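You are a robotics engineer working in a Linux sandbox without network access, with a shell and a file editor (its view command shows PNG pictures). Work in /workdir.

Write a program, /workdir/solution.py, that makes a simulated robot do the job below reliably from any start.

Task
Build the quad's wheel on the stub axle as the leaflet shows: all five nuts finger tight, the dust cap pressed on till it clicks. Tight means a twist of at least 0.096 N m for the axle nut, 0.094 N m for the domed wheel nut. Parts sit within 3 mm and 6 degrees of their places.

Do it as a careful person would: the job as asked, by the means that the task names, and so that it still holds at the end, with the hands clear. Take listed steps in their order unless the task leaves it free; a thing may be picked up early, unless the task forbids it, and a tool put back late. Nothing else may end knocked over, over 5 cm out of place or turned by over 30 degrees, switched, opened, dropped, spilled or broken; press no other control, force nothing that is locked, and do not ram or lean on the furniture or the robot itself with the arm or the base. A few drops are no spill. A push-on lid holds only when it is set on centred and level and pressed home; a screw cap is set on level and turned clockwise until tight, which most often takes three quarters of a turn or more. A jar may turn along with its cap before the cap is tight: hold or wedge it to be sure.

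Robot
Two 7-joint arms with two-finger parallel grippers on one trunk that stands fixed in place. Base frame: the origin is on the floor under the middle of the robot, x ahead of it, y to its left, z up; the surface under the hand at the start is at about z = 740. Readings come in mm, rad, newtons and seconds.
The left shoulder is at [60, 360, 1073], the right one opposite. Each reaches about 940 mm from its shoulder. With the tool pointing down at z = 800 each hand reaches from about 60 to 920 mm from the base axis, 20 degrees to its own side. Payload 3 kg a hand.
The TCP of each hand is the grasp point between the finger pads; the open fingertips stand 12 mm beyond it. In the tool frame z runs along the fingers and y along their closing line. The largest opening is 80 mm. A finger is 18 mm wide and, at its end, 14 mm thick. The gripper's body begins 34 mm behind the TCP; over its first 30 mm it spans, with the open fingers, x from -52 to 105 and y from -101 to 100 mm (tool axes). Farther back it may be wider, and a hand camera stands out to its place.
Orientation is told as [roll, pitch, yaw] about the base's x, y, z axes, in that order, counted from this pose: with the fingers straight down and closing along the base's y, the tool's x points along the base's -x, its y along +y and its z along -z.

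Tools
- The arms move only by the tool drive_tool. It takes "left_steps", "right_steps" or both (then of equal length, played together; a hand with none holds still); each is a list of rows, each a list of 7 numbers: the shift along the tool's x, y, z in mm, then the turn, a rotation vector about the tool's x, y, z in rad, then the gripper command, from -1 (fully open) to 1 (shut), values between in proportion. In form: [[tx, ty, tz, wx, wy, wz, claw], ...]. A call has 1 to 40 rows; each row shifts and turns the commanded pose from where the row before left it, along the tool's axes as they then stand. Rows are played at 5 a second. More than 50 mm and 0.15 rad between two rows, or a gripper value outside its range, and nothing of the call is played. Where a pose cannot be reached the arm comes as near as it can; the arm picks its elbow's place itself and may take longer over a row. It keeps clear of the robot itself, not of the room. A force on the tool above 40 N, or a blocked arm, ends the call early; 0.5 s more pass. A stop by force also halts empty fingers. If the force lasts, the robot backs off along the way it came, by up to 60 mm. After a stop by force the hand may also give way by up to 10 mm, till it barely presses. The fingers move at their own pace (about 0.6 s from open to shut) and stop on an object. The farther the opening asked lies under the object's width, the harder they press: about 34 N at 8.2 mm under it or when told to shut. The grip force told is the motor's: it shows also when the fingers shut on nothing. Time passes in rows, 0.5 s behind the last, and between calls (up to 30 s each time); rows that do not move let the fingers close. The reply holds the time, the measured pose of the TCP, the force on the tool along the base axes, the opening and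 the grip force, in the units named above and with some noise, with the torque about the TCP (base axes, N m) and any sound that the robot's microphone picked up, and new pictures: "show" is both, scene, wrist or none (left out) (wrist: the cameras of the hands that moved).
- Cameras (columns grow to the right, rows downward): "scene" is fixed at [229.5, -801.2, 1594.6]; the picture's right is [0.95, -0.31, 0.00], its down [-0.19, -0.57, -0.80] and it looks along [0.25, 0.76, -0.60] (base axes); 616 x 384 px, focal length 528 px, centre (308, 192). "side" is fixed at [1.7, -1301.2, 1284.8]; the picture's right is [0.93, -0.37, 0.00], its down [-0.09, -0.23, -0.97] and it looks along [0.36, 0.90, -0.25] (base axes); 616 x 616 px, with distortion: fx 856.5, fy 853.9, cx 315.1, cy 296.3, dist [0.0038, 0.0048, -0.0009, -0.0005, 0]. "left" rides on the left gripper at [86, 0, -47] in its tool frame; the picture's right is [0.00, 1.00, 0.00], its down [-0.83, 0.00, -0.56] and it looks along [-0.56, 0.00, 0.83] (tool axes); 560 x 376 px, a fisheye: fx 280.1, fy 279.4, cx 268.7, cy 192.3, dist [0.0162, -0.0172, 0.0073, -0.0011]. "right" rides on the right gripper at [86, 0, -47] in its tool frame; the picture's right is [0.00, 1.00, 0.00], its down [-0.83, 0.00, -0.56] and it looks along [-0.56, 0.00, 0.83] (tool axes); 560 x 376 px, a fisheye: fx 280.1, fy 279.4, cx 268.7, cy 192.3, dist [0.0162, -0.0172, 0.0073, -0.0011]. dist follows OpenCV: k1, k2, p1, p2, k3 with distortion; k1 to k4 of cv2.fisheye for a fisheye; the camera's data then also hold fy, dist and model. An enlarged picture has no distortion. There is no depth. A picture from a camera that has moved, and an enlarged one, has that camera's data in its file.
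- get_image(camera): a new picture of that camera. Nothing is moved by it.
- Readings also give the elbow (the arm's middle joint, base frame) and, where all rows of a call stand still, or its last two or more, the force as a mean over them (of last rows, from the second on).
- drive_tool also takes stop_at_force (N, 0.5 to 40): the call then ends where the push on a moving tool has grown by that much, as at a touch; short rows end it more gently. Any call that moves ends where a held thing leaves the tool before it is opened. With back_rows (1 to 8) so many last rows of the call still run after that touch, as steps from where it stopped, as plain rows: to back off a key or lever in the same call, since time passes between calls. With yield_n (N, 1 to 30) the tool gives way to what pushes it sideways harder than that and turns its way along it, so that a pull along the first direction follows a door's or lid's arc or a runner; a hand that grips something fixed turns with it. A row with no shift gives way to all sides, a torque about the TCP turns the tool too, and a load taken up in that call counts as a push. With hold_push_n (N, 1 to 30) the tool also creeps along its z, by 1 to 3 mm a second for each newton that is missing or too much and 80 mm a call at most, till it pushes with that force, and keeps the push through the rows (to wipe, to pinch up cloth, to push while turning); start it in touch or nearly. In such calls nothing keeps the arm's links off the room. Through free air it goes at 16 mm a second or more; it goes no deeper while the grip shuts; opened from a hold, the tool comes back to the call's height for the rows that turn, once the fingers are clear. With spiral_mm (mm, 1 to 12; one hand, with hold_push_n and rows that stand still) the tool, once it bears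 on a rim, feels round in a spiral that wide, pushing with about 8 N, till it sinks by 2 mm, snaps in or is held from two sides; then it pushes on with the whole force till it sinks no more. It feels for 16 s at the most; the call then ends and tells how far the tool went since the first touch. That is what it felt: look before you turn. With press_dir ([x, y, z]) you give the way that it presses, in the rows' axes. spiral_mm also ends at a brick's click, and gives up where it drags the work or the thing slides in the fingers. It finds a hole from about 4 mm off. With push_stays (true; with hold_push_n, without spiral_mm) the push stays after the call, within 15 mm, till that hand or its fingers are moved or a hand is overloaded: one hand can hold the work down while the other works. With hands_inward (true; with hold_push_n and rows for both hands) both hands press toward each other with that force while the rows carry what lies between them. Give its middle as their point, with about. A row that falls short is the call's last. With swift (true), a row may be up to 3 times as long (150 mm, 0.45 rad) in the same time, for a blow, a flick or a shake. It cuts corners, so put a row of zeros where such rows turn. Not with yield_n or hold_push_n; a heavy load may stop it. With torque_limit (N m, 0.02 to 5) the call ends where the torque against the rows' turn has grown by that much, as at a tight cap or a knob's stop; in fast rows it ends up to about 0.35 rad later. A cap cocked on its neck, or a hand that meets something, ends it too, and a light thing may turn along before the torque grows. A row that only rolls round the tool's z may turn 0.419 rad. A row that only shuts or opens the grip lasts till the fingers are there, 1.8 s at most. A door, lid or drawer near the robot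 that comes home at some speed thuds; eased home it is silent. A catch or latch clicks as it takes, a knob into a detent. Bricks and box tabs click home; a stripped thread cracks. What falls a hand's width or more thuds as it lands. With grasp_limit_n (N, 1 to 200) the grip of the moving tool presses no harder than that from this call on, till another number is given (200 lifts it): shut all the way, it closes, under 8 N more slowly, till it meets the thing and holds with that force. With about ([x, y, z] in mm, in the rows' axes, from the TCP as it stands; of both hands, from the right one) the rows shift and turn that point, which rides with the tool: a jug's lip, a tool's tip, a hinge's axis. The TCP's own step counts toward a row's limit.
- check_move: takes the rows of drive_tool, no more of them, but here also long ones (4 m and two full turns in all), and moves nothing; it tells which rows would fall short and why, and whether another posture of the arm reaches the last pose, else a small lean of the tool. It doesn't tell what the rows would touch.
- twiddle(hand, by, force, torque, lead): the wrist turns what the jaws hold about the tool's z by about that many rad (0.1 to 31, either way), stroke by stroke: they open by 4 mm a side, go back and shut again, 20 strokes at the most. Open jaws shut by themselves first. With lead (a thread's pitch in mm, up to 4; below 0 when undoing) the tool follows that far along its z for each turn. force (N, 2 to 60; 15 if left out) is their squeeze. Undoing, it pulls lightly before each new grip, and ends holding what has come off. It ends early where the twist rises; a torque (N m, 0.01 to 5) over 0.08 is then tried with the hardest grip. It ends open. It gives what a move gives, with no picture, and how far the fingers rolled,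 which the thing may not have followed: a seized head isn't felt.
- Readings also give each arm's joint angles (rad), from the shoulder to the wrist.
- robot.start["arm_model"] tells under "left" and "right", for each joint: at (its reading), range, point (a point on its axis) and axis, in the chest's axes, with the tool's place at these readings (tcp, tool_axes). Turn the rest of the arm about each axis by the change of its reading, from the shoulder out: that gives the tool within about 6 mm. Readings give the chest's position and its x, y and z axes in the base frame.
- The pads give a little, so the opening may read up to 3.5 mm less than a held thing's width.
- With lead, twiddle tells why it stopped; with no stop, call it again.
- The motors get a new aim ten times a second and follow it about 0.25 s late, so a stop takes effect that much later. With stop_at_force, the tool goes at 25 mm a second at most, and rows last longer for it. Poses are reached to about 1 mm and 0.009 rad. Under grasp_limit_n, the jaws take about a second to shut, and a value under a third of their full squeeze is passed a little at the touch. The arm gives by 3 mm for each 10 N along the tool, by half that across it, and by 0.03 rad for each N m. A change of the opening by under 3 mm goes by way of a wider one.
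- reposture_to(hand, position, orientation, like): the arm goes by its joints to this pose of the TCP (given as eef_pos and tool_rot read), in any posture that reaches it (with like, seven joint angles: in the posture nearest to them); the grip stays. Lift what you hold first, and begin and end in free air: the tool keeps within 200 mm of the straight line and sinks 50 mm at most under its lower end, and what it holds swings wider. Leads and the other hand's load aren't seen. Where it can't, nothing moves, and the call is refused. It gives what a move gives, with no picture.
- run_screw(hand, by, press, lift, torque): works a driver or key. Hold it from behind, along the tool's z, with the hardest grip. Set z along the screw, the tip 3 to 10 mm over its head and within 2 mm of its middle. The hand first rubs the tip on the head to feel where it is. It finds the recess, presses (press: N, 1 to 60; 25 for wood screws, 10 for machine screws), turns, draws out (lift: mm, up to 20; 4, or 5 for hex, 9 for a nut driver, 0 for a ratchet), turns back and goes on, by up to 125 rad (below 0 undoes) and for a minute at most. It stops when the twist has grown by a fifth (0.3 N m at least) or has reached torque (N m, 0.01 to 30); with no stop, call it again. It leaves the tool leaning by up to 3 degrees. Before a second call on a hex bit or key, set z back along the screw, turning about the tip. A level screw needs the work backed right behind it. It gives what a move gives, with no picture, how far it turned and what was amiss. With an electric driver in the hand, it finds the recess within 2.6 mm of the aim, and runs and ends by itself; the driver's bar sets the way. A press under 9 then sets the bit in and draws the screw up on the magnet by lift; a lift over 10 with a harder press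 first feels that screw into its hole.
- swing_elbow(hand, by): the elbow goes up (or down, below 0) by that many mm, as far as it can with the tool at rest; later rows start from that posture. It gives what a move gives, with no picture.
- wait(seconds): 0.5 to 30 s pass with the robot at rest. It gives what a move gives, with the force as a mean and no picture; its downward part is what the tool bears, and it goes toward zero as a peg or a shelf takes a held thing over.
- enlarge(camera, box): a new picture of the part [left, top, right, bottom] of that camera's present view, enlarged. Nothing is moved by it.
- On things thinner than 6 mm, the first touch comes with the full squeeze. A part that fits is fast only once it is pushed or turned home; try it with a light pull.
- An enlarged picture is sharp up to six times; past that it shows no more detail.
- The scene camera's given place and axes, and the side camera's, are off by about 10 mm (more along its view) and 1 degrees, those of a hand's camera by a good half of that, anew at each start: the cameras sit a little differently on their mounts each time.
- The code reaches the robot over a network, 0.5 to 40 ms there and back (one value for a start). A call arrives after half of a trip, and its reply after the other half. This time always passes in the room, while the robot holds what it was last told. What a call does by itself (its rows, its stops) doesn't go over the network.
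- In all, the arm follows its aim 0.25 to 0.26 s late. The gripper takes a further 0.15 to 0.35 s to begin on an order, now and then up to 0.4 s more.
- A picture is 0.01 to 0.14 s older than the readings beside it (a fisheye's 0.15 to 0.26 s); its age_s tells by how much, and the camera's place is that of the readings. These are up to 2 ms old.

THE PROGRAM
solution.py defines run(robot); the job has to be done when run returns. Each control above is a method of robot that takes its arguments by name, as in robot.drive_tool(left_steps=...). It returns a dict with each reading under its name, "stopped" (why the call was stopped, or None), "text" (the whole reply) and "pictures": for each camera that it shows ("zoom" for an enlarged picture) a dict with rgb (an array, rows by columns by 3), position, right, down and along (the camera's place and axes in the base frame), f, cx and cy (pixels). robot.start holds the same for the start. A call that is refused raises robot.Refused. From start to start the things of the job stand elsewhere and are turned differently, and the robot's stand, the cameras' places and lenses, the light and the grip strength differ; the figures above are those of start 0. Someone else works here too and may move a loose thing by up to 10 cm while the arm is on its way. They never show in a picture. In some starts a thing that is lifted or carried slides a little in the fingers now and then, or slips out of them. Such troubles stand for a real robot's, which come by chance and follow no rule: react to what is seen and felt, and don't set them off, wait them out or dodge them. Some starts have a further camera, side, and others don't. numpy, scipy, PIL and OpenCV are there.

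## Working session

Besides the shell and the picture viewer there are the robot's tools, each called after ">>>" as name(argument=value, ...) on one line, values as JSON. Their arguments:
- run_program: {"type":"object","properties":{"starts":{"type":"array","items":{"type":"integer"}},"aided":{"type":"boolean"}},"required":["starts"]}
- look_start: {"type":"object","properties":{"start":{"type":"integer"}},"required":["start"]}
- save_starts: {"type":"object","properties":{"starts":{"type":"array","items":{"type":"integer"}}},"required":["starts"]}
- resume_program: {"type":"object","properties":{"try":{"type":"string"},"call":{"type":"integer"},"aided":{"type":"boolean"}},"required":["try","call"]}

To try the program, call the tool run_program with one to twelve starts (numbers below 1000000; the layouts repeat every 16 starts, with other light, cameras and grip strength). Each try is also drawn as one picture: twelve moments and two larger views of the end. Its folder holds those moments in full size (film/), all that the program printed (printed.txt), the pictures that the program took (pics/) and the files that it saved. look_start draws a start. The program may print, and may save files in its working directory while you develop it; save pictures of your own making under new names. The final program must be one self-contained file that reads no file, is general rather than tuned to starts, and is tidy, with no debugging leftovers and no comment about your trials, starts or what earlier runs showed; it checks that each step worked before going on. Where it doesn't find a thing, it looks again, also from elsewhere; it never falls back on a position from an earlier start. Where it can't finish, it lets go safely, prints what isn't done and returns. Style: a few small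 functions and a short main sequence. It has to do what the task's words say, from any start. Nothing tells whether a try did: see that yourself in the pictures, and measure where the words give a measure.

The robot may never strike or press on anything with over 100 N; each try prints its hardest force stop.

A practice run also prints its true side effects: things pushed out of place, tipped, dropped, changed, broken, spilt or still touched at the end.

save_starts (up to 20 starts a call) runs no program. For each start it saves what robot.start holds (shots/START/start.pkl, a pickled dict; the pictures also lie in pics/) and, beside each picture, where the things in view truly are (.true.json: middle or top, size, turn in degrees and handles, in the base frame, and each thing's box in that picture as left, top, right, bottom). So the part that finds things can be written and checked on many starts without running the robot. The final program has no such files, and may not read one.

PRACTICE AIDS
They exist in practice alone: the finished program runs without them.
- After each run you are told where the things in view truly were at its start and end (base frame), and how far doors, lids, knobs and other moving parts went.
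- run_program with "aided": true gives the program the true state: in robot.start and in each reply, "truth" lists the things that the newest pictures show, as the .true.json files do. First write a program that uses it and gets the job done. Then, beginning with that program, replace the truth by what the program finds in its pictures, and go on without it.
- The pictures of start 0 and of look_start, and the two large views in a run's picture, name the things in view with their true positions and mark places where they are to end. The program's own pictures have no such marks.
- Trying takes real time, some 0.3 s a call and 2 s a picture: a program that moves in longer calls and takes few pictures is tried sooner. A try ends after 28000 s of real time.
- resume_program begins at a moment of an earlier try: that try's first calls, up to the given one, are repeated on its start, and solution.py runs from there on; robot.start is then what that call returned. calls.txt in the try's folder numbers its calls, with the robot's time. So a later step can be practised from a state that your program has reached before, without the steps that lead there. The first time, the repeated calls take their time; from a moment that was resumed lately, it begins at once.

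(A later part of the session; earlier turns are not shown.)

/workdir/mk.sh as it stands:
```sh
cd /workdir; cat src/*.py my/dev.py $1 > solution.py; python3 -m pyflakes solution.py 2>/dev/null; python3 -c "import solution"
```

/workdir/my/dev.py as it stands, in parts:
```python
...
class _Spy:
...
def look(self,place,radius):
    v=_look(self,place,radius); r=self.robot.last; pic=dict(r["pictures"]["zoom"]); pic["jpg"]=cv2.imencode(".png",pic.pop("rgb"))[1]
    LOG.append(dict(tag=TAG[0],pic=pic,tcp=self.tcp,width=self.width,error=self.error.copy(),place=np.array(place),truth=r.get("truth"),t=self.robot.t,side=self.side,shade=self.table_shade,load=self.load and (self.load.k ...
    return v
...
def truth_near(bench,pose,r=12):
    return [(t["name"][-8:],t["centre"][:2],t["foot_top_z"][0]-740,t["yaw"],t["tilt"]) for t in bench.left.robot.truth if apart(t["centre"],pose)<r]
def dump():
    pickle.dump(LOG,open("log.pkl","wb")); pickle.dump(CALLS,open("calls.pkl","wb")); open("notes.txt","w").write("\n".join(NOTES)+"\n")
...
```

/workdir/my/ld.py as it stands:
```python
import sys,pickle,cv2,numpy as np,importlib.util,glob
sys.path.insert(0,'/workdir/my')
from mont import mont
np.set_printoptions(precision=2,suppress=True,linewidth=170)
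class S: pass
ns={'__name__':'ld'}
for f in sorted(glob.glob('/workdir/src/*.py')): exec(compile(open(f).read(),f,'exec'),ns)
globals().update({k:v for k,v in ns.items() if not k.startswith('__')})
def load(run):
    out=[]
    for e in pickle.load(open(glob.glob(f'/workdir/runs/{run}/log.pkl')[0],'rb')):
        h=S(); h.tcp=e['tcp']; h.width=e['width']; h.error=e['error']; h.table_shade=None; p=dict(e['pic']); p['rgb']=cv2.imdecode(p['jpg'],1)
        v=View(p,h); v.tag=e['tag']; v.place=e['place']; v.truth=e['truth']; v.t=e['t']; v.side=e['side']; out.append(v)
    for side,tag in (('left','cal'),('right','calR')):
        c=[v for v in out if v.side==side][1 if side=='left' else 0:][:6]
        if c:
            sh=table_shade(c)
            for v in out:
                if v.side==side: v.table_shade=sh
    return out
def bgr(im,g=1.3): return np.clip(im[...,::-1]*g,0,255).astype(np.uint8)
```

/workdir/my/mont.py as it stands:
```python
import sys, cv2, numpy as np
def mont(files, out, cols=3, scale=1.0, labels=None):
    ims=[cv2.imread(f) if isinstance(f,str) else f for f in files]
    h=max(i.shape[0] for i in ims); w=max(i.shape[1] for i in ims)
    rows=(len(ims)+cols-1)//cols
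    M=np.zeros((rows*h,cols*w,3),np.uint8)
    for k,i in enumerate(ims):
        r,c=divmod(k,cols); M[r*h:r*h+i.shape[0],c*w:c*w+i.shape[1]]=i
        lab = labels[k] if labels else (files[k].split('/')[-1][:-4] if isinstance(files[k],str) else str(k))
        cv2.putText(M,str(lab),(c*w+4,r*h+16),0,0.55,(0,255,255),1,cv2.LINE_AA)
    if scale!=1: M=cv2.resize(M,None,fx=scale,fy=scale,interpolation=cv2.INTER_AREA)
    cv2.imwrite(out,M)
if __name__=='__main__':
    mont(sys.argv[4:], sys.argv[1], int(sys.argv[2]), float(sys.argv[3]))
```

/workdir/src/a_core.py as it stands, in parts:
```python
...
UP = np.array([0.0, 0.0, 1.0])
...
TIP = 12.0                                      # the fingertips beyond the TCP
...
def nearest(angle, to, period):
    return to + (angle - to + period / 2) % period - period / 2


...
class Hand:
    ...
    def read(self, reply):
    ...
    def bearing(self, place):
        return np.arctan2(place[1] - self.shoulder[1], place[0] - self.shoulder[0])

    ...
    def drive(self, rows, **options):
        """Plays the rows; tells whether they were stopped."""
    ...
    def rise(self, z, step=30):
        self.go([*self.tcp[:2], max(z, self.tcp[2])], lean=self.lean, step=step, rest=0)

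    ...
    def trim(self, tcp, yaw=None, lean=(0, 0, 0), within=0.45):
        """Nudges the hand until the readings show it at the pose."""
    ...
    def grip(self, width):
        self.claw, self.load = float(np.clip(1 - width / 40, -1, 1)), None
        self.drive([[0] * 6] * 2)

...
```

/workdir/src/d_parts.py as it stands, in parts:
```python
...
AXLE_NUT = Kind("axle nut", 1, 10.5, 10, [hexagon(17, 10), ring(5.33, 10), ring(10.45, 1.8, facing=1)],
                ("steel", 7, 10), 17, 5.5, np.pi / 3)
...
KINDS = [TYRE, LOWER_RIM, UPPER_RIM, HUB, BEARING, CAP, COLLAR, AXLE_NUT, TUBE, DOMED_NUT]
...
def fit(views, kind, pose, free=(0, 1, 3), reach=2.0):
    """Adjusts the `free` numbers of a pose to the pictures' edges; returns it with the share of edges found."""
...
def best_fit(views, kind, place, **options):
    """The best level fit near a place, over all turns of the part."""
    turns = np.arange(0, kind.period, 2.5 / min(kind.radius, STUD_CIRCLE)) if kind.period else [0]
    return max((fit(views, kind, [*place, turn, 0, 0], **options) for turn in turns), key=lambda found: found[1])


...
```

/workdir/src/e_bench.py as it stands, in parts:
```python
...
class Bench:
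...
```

View /workdir/runs/018_start0/film.png

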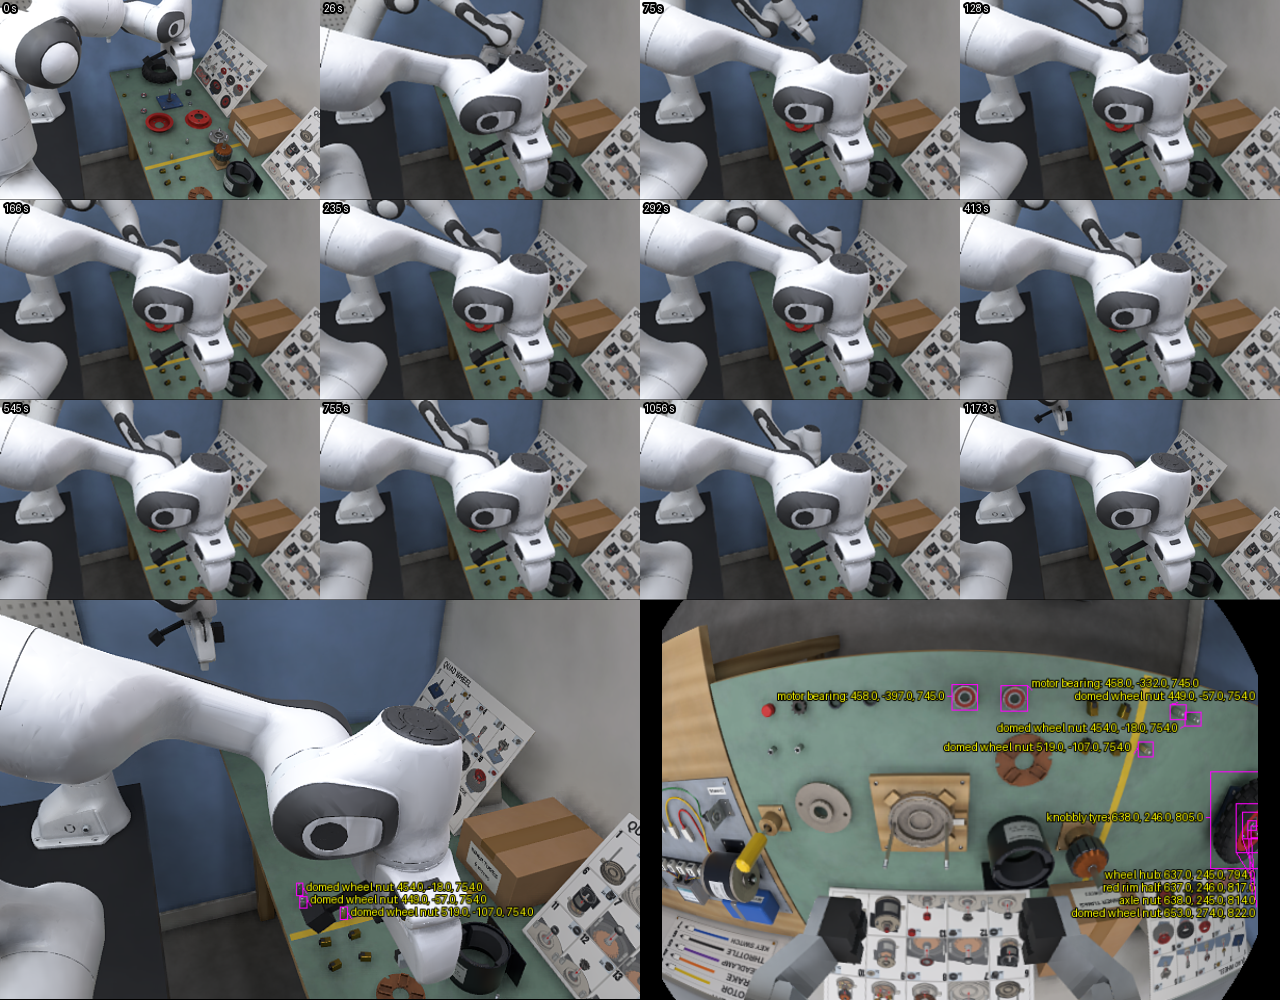

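```bash
cd /workdir; grep -n twiddle runs/018_start0/calls.txt | cut -c1-150 | head -12; tail -3 runs/018_start0/calls.txt | cut -c1-200; python3 - <<'E'
import sys; sys.path.insert(0,'my')
from ld import *
V=load('018_start0')
S=[v for v in V if v.tag=='twiddle']
I=[v for v in V if v.tag in('inspect domed nut','inspect axle nut','inspect upper rim half','inspect lower rim half')][::2]
mont([cv2.resize(bgr(v.rgb),(380,380)) for v in [S[0],S[5],S[8],S[9],S[13],S[15],S[16],S[17]]+I],'my/m1.png',4,1)
E
```

```text
312:312 488.4 s twiddle
314:314 516.5 s twiddle
316:316 544.9 s twiddle
318:318 587.8 s twiddle
320:320 616.6 s twiddle
322:322 645.6 s twiddle
324:324 675.4 s twiddle
326:326 716.9 s twiddle
328:328 746.9 s twiddle
448:448 915.4 s twiddle
450:450 943.7 s twiddle
452:452 972.0 s twiddle
477 1167.9 s enlarge
478 1168.9 s drive_tool
479 1172.8 s drive_tool
```

View /workdir/my/m1.png

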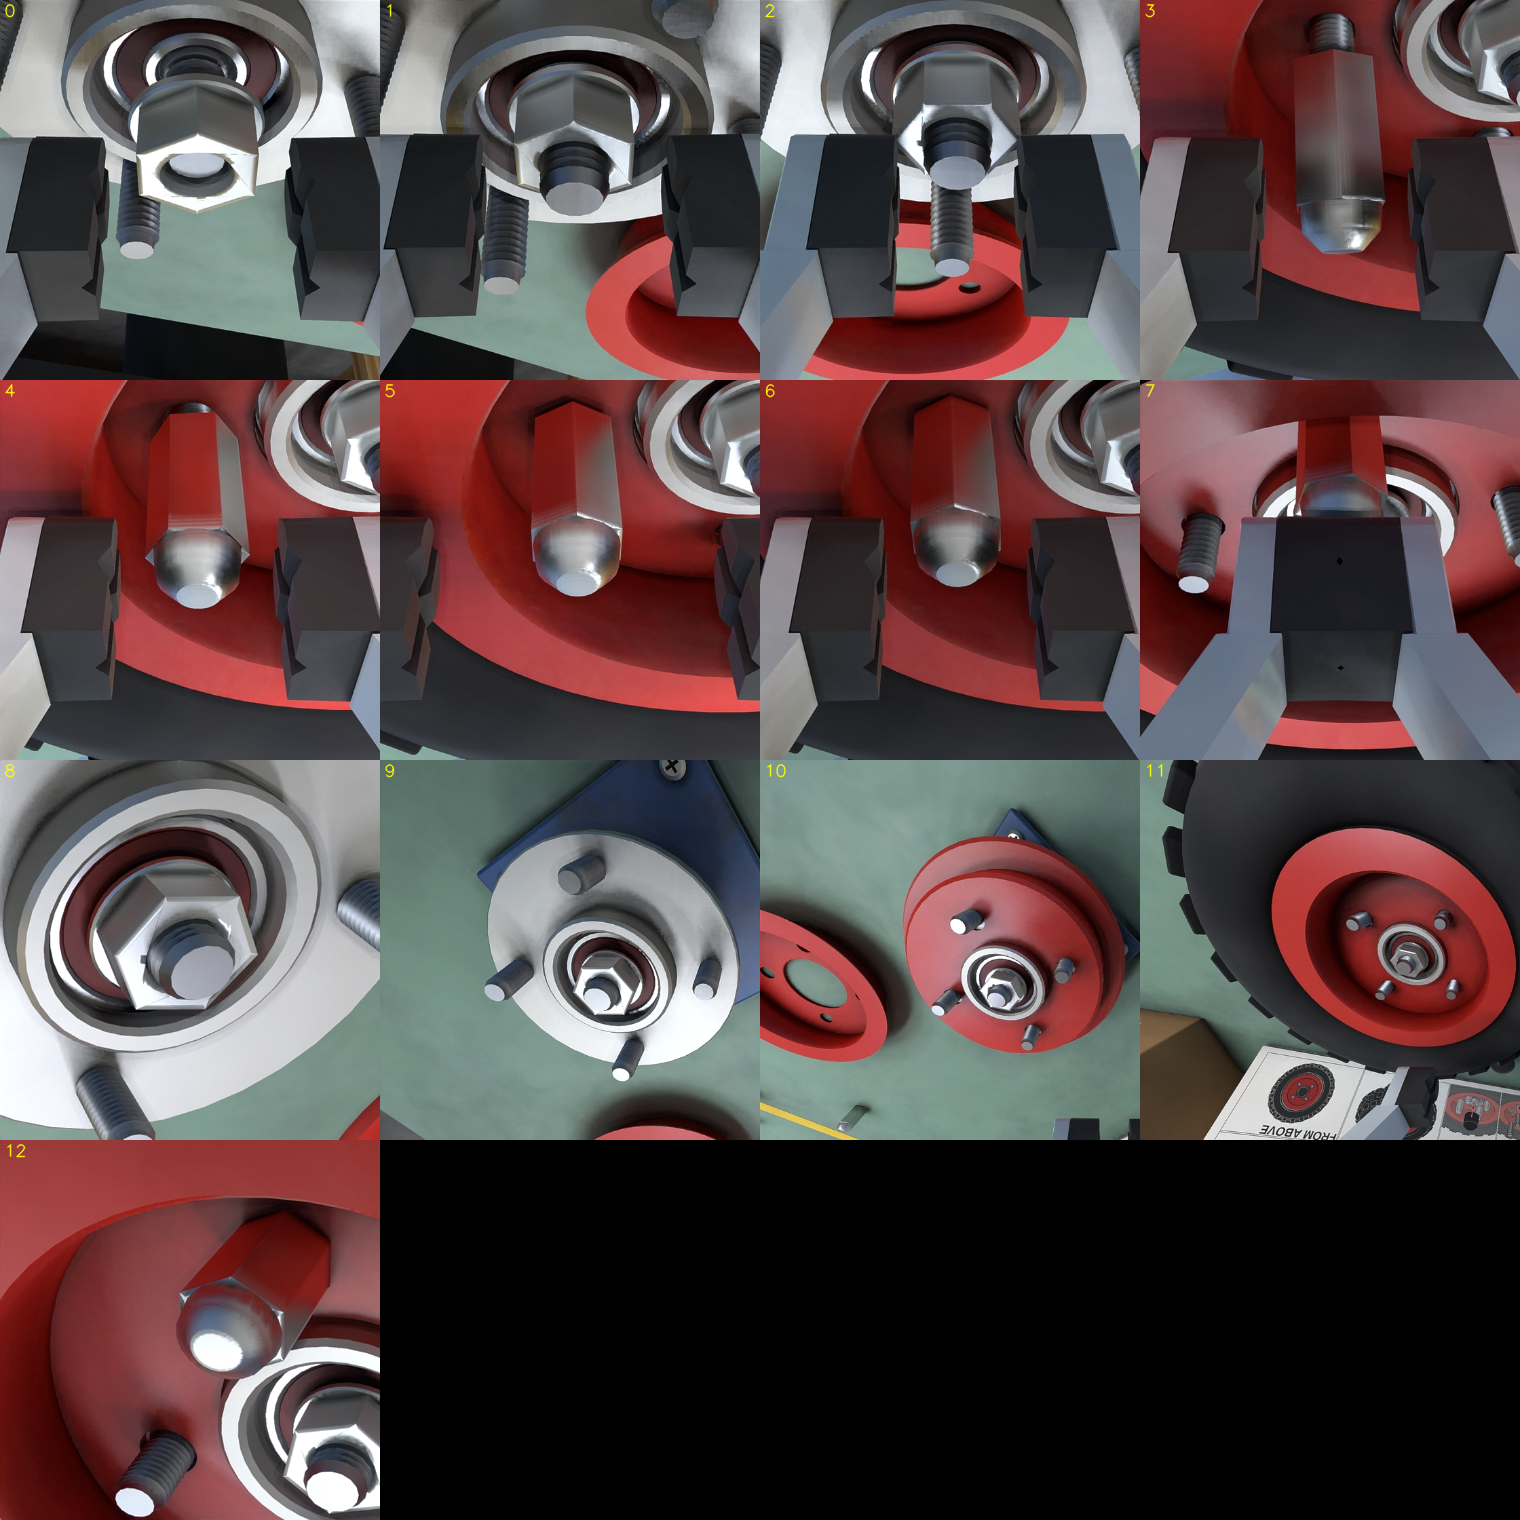

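```bash
cd /workdir; sed -n 305,313p runs/018_start0/calls.txt; python3 - <<'E'
import pickle,numpy as np
s=pickle.load(open('shots/0/start.pkl','rb')); print(np.round(s['arm_model']['left']['range'],2).tolist())
E
cat > my/r1.py <<'E'

class _Start(dict):
    pass
ARM={"left":{"point":[[60,360,0]]},"right":{"point":[[60,-360,0]]}}
def setup(robot):
    robot=_Spy(robot); robot.start=dict(robot.start); robot.start.setdefault("arm_model",ARM); robot.start.setdefault("chest position",[0,0,1073.1])
    left,right=Hand(robot,"left"),Hand(robot,"right")
    left.error=np.array([-2.76,-1.94,3.88,-5.08,-8.3,4.84,0.8,2.54]); left.claw=1.0
    b=Bench(left,right,np.array([637.7,244.84,739.84,1.57]))
    return robot,b
def roll(hand, angle, pace=0.41, **options):
    count = int(abs(angle) / pace) + 1
    return hand.drive([[0, 0, 0, 0, 0, angle / count]] * count, **options)
def run(robot):
    robot,b=setup(robot); hand=b.left; place=b.axle; kind=AXLE_NUT
    def note(tag,pic=True):
        TAG[0]=tag
        if pic: hand.look(hand.tcp-12*UP,25)
        print(round(robot.t,1),tag,hand.tcp-place-TIP*UP,"yaw",round(hand.yaw-hand.bearing(place),2),"w",hand.width,"tw",hand.twist,"F",hand.force,CALLS[-1][-1][:150] if CALLS else "",truth_near(b,place,5)[-2:] if pic else "")
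    try:
        note("start")
        top=hand.bearing(place)+1.85; end=top-5*np.pi/3
        for n in range(12):
            hand.grip(kind.width-3)
            stopped=roll(hand,hand.yaw-end,torque_limit=0.07)
            note(f"stroke {n}")
            if stopped and n>2: break
            hand.grip(23); roll(hand,hand.yaw-top)
            hand.trim(place+(TIP+max(74.2,82-1.25*n))*UP,top,within=0.7)
        for n in range(3):
            y=nearest(hand.yaw,hand.bearing(place),np.pi/3)
            hand.grip(23); roll(hand,hand.yaw-y); hand.trim(place+(TIP+74.2)*UP,y,within=0.7); hand.grip(0); note("shut",False)
            roll(hand,1.5,0.05,torque_limit=0.18); note("tight")
            hand.read(robot.wait(seconds=0.5)); note("wait",False)
        hand.grip(23); hand.rise(900)
    finally:
        dump()
E
sh mk.sh my/r1.py
```

```text
305 445.2 s drive_tool
306 446.1 s drive_tool
307 447.0 s drive_tool
308 447.9 s drive_tool
309 448.8 s drive_tool
310 448.8 s enlarge
311 450.7 s drive_tool
312 488.4 s twiddle
313 488.4 s enlarge
[[-2.86, 2.86], [-1.73, 1.73], [-2.86, 2.86], [0.1, 3.04], [-2.86, 2.86], [-0.58, 3.12], [-3.65, 2.08]]
```

>>> resume_program(try="018_start0", call=311, aided=true)

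```text
start 0: the program ran to its end; ended at 568 s after 80 calls; force stops 0; side effects: none; picture: runs/019_start0/film.png
truly, at the start (base frame, mm): brass collar middle [431.0, 367.0, 744.0], turned 159.0 degrees; distance tube middle [490.0, 541.0, 750.0], turned -158.0 degrees; wheel bearing middle [492.0, 210.0, 745.0], turned -63.0 degrees; wheel bearing middle [528.0, 333.0, 745.0], turned 34.0 degrees; wheel hub middle [741.0, -82.0, 766.0], turned 13.0 degrees; red rim half middle [722.0, 75.0, 751.0], turned -69.0 degrees; red rim half middle [534.0, 95.0, 751.0], turned 162.0 degrees; knobbly tyre middle [678.0, 509.0, 769.0], turned -23.0 degrees; axle nut middle [734.0, 197.0, 745.0], turned -86.0 degrees; domed wheel nut middle [454.0, -18.0, 754.0], turned -3.0 degrees; domed wheel nut middle [519.0, -107.0, 754.0], turned 13.0 degrees; domed wheel nut middle [449.0, -57.0, 754.0], turned -112.0 degrees; domed wheel nut middle [612.0, -50.0, 754.0], turned 119.0 degrees; black dust cap middle [758.0, 278.0, 753.0], turned -7.0 degrees; copper-wound armature middle [698.0, -187.0, 809.0], turned -90.0 degrees; brass brush holder middle [521.0, -162.0, 747.0], turned 5.0 degrees
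truly, at the end (base frame, mm): brass collar middle [638.0, 245.0, 764.0], turned 160.0 degrees; distance tube middle [638.0, 245.0, 788.0], turned 121.0 degrees; wheel bearing middle [638.0, 245.0, 773.0], turned -60.0 degrees; wheel bearing middle [638.0, 245.0, 803.0], turned 37.0 degrees; wheel hub middle [638.0, 245.0, 794.0], turned 49.0 degrees; red rim half middle [722.0, 75.0, 751.0], turned -69.0 degrees; red rim half middle [534.0, 95.0, 751.0], turned 162.0 degrees; knobbly tyre middle [678.0, 509.0, 769.0], turned -23.0 degrees; axle nut middle [638.0, 245.0, 813.0], turned -115.0 degrees; domed wheel nut middle [454.0, -18.0, 754.0], turned -3.0 degrees; domed wheel nut middle [519.0, -107.0, 754.0], turned 13.0 degrees; domed wheel nut middle [449.0, -57.0, 754.0], turned -112.0 degrees; domed wheel nut middle [612.0, -50.0, 754.0], turned 119.0 degrees; black dust cap middle [794.0, 353.0, 753.0], turned -1.0 degrees; wheel leaflet middle [959.0, 250.0, 873.0], turned -92.0 degrees; motor bearing middle [458.0, -397.0, 745.0], turned -90.0 degrees
8.0, 245.0], 28.0, 49.0, 0), ('axle nut', [638.0, 245.0], 75.0, 4.0, 0)]
497.8 stroke 3 [ 0.3   0.16 78.26] yaw -3.4 w 16.7 tw -0.01 F [ 1.1  2.7 -0.5]  [('heel hub', [638.0, 245.0], 28.0, 49.0, 0), ('axle nut', [638.0, 245.0], 74.0, 65.0, 0)]
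509.4 stroke 4 [ 0.1   0.16 77.16] yaw -3.39 w 16.7 tw -0.02 F [2.2 2.2 0.3]  [('heel hub', [638.0, 245.0], 28.0, 49.0, 0), ('axle nut', [638.0, 245.0], 72.0, 125.0, 0)]
519.1 stroke 5 [ 0.2   0.06 76.06] yaw -3.39 w 16.5 tw 0.05 F [ 1.3 -2.2  0.2]  [('heel hub', [638.0, 245.0], 28.0, 49.0, 0), ('axle nut', [638.0, 245.0], 71.0, -175.0, 0)]
528.7 stroke 6 [ 0.2   0.16 75.56] yaw -3.39 w 16.5 tw 0.03 F [ 0.5  1.7 -0.1]  [('heel hub', [638.0, 245.0], 28.0, 49.0, 0), ('axle nut', [638.0, 245.0], 70.0, -115.0, 0)]
540.1 stroke 7 [-0.1   0.26 74.36] yaw -3.39 w 16.5 tw 0.01 F [ 3.1 -1.4 -2.5]  [('heel hub', [638.0, 245.0], 28.0, 49.0, 0), ('axle nut', [638.0, 245.0], 69.0, -55.0, 0)]
548.7 stroke 8 [-0.2  -0.44 74.16] yaw 1.02 w 17.6 tw 0.07 F [-1.4 -2.3  0.8] stopped in row 4 (left hand): the torque grew by the amount asked; the commanded pose is now the measured one [('heel hub', [638.0, 245.0], 28.0, 49.0, 0), ('axle nut', [638.0, 245.0], 69.0, -109.0, 0)]
552.7 shut [ 0.1   0.16 74.66] yaw -0.03 w 16.5 tw 0.12 F [ 0.4  2.7 -0.6]  
554.1 tight [ 0.    0.36 74.56] yaw -0.19 w 16.4 tw 0.15 F [0.4 1.  0. ] stopped in row 5 (left hand): the torque grew by the amount asked; the commanded pose is now the measured one [('heel hub', [638.0, 245.0], 28.0, 49.0, 0), ('axle nut', [638.0, 245.0], 69.0, -112.0, 0)]
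555.2 wait [ 0.    0.36 74.56] yaw -0.19 w 16.4 tw 0.14 F [0.4 0.7 1. ]  
558.5 shut [ 0.    0.36 74.56] yaw -0.19 w 16.0 tw 0.02 F [0.4 0.5 0.6]  
559.6 tight [ 0.    0.36 74.56] yaw -0.25 w 16.0 tw 0.04 F [0.3 0.5 0.3] stopped in row 3 (left hand): the torque grew by the amount asked; the commanded pose is now the measured one [('heel hub', [638.0, 245.0], 28.0, 49.0, 0), ('axle nut', [638.0, 245.0], 68.0, -115.0, 0)]
560.6 wait [ 0.    0.36 74.56] yaw -0.25 w 16.0 tw -0.0 F [0.  0.2 0.3]  
564.0 shut [-0.1   0.36 74.56] yaw -0.25 w 16.1 tw -0.02 F [ 0.3  0.3 -0.2]  
564.8 tight [ 0.    0.36 74.56] yaw -0.26 w 16.1 tw -0.14 F [-2.1 -0.6  0.9] stopped in row 2 (left hand): the torque grew by the amount asked; the commanded pose is now the measured one [('heel hub', [638.0, 245.0], 28.0, 49.0, 0), ('axle nut', [638.0, 245.0], 68.0, -115.0, 0)]
565.9 wait [ 0.    0.36 74.56] yaw -0.26 w 16.1 tw -0.04 F [ 0.2  0.  -0.8]
```

```bash
cd /workdir; python3 - <<'E'
s=open('my/r1.py').read()
a=s.index('        for n in range(3):\n            y='); b=s.index('        hand.grip(23); hand.rise')
s=s[:a]+'''        y=nearest(hand.yaw,hand.bearing(place),np.pi/3)
        hand.grip(23); roll(hand,hand.yaw-y); hand.trim(place+(TIP+74.2)*UP,y,within=0.7); hand.grip(0); note("shut",False)
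        for n in range(25):
            hand.drive([[0,0,0,0,0,0.02],[0]*6,[0]*6,[0]*6]); print(n,round(hand.yaw-y,3),hand.twist,hand.width)
            if abs(hand.twist)>0.33: break
        note("end")
'''+s[b:]
s=s.replace('note(f"stroke {n}")','stopped and note(f"stroke {n}")').replace('note("start")','')
open('my/r1.py','w').write(s)
E
sh mk.sh my/r1.py
```

```text
(no output)
```

>>> resume_program(try="018_start0", call=311, aided=true)

```text
start 0: the program ran to its end; ended at 577 s after 73 calls; force stops 0; side effects: none; picture: runs/020_start0/film.png
truly, at the start (base frame, mm): brass collar middle [431.0, 367.0, 744.0], turned 159.0 degrees; distance tube middle [490.0, 541.0, 750.0], turned -158.0 degrees; wheel bearing middle [492.0, 210.0, 745.0], turned -63.0 degrees; wheel bearing middle [528.0, 333.0, 745.0], turned 34.0 degrees; wheel hub middle [741.0, -82.0, 766.0], turned 13.0 degrees; red rim half middle [722.0, 75.0, 751.0], turned -69.0 degrees; red rim half middle [534.0, 95.0, 751.0], turned 162.0 degrees; knobbly tyre middle [678.0, 509.0, 769.0], turned -23.0 degrees; axle nut middle [734.0, 197.0, 745.0], turned -86.0 degrees; domed wheel nut middle [454.0, -18.0, 754.0], turned -3.0 degrees; domed wheel nut middle [519.0, -107.0, 754.0], turned 13.0 degrees; domed wheel nut middle [449.0, -57.0, 754.0], turned -112.0 degrees; domed wheel nut middle [612.0, -50.0, 754.0], turned 119.0 degrees; black dust cap middle [758.0, 278.0, 753.0], turned -7.0 degrees; copper-wound armature middle [698.0, -187.0, 809.0], turned -90.0 degrees; brass brush holder middle [521.0, -162.0, 747.0], turned 5.0 degrees
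truly, at the end (base frame, mm): brass collar middle [638.0, 245.0, 764.0], turned 153.0 degrees; wheel bearing middle [638.0, 245.0, 803.0], turned 30.0 degrees; wheel hub middle [637.0, 245.0, 794.0], turned 39.0 degrees; red rim half middle [722.0, 75.0, 751.0], turned -69.0 degrees; red rim half middle [534.0, 95.0, 751.0], turned 162.0 degrees; knobbly tyre middle [678.0, 509.0, 769.0], turned -23.0 degrees; axle nut middle [638.0, 245.0, 813.0], turned -115.0 degrees; domed wheel nut middle [454.0, -18.0, 754.0], turned -3.0 degrees; domed wheel nut middle [519.0, -107.0, 754.0], turned 13.0 degrees; domed wheel nut middle [449.0, -57.0, 754.0], turned -112.0 degrees; domed wheel nut middle [612.0, -50.0, 754.0], turned 119.0 degrees; black dust cap middle [794.0, 353.0, 753.0], turned -1.0 degrees; wheel leaflet middle [959.0, 250.0, 873.0], turned -92.0 degrees; motor bearing middle [458.0, -397.0, 745.0], turned -90.0 degrees; motor bearing middle [458.0, -332.0, 745.0], turned -90.0 degrees; black spacer middle [458.0, -522.0, 744.0], turned -90.0 degrees
555.5 stroke 8 [ 0.1   0.16 74.06] yaw -0.12 w 16.9 tw 0.08 F [ 1.   1.1 -0.2] stopped in row 7 (left hand): the torque grew by the amount asked; the commanded pose is now the measured one [('heel hub', [637.0, 245.0], 28.0, 39.0, 0), ('axle nut', [638.0, 245.0], 69.0, -110.0, 0)]
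560.0 shut [ 1.1   0.16 74.16] yaw -0.12 w 16.4 tw 0.06 F [-2.  -2.7 -0.1]  
0 -0.018 -0.03 16.3
1 -0.033 -0.1 16.3
2 -0.052 -0.14 16.3
3 -0.07 -0.18 16.3
4 -0.094 -0.15 16.3
5 -0.11 -0.13 16.3
6 -0.134 -0.15 16.3
7 -0.145 -0.23 16.4
8 -0.169 -0.31 16.2
9 -0.184 -0.32 16.2
10 -0.208 -0.38 16.6
574.4 end [ 0.5   0.16 74.16] yaw -0.33 w 16.6 tw -0.38 F [0.2 3.4 0.1]  [('heel hub', [637.0, 245.0], 28.0, 39.0, 0), ('axle nut', [638.0, 245.0], 68.0, -115.0, 0)]
```

```bash
cd /workdir; cat > my/iz.py <<'E'
import sys; sys.path.insert(0,'my')
from ld import *
V=load(sys.argv[1])
I=[v for v in V if v.tag.startswith('inspect')]
for a,b in zip(I[::2],I[1::2]):
    k=[k for k in KINDS if k.name==a.tag[8:]][0]
    P=a.place-k.height*UP
    p,s=best_fit([a,b],k,P,free=(0,1,2,3))
    row=[]
    for dz in range(-15,16,3):
        q,s2=fit([a,b],k,p+[0,0,dz,0,0,0],free=(0,1,2,3)); row.append(f"{s2:.2f}"+("*" if abs(q[2]-p[2])<1 else " "))
    print(f"{k.name:16s}",(p[:3]-P).round(1),round(s,2),'|',' '.join(row))
E
python3 my/iz.py 018_start0
```

```text
brass collar     [ 0.1  0.3 -0.2] 0.67 | 0.30  0.39  0.35  0.40  0.67* 0.66* 0.66* 0.66* 0.32  0.33  0.23 
wheel bearing    [-0.1  0.5 -0.7] 0.69 | 0.31  0.37  0.37  0.44  0.68* 0.70* 0.68* 0.33  0.36  0.33  0.30 
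distance tube    [-0.4 -0.1 -0.5] 0.77 | 0.37  0.33  0.30  0.38  0.77* 0.77* 0.77* 0.48  0.42  0.26  0.25 
wheel hub        [ 0.5 -0.1 -1.4] 0.87 | 0.41  0.43  0.47  0.49  0.87* 0.87* 0.87* 0.32  0.27  0.23  0.17 
wheel bearing    [ 0.3  0.2 -1.3] 0.64 | 0.32  0.33  0.36  0.34  0.63* 0.63* 0.48  0.43  0.46  0.40  0.45 
axle nut         [ 0.3  0.1 -0. ] 0.8 | 0.43  0.54  0.47  0.43  0.80* 0.78* 0.80* 0.45  0.46  0.32  0.22 
axle nut         [0.8 0.8 2.5] 0.59 | 0.45  0.53  0.56  0.52  0.53  0.62* 0.54* 0.44  0.72  0.71  0.70 
wheel hub        [-1.1 -0.4 -1.6] 0.76 | 0.48  0.47  0.47  0.43  0.76* 0.76* 0.76* 0.29  0.25  0.27  0.19 
lower rim half   [-1.3 -1.2 -0.1] 0.75 | 0.50  0.49  0.48  0.61  0.73* 0.73* 0.69  0.67  0.59  0.57  0.49 
tyre             [-0.6  0.1  0.3] 0.55 | 0.37  0.38  0.37  0.37  0.58* 0.56* 0.58  0.40  0.33  0.41  0.54 
upper rim half   [-1.6 -0.4  0.4] 0.49 | 0.25  0.21  0.24  0.24  0.49* 0.49* 0.49* 0.33  0.24  0.24  0.19 
```

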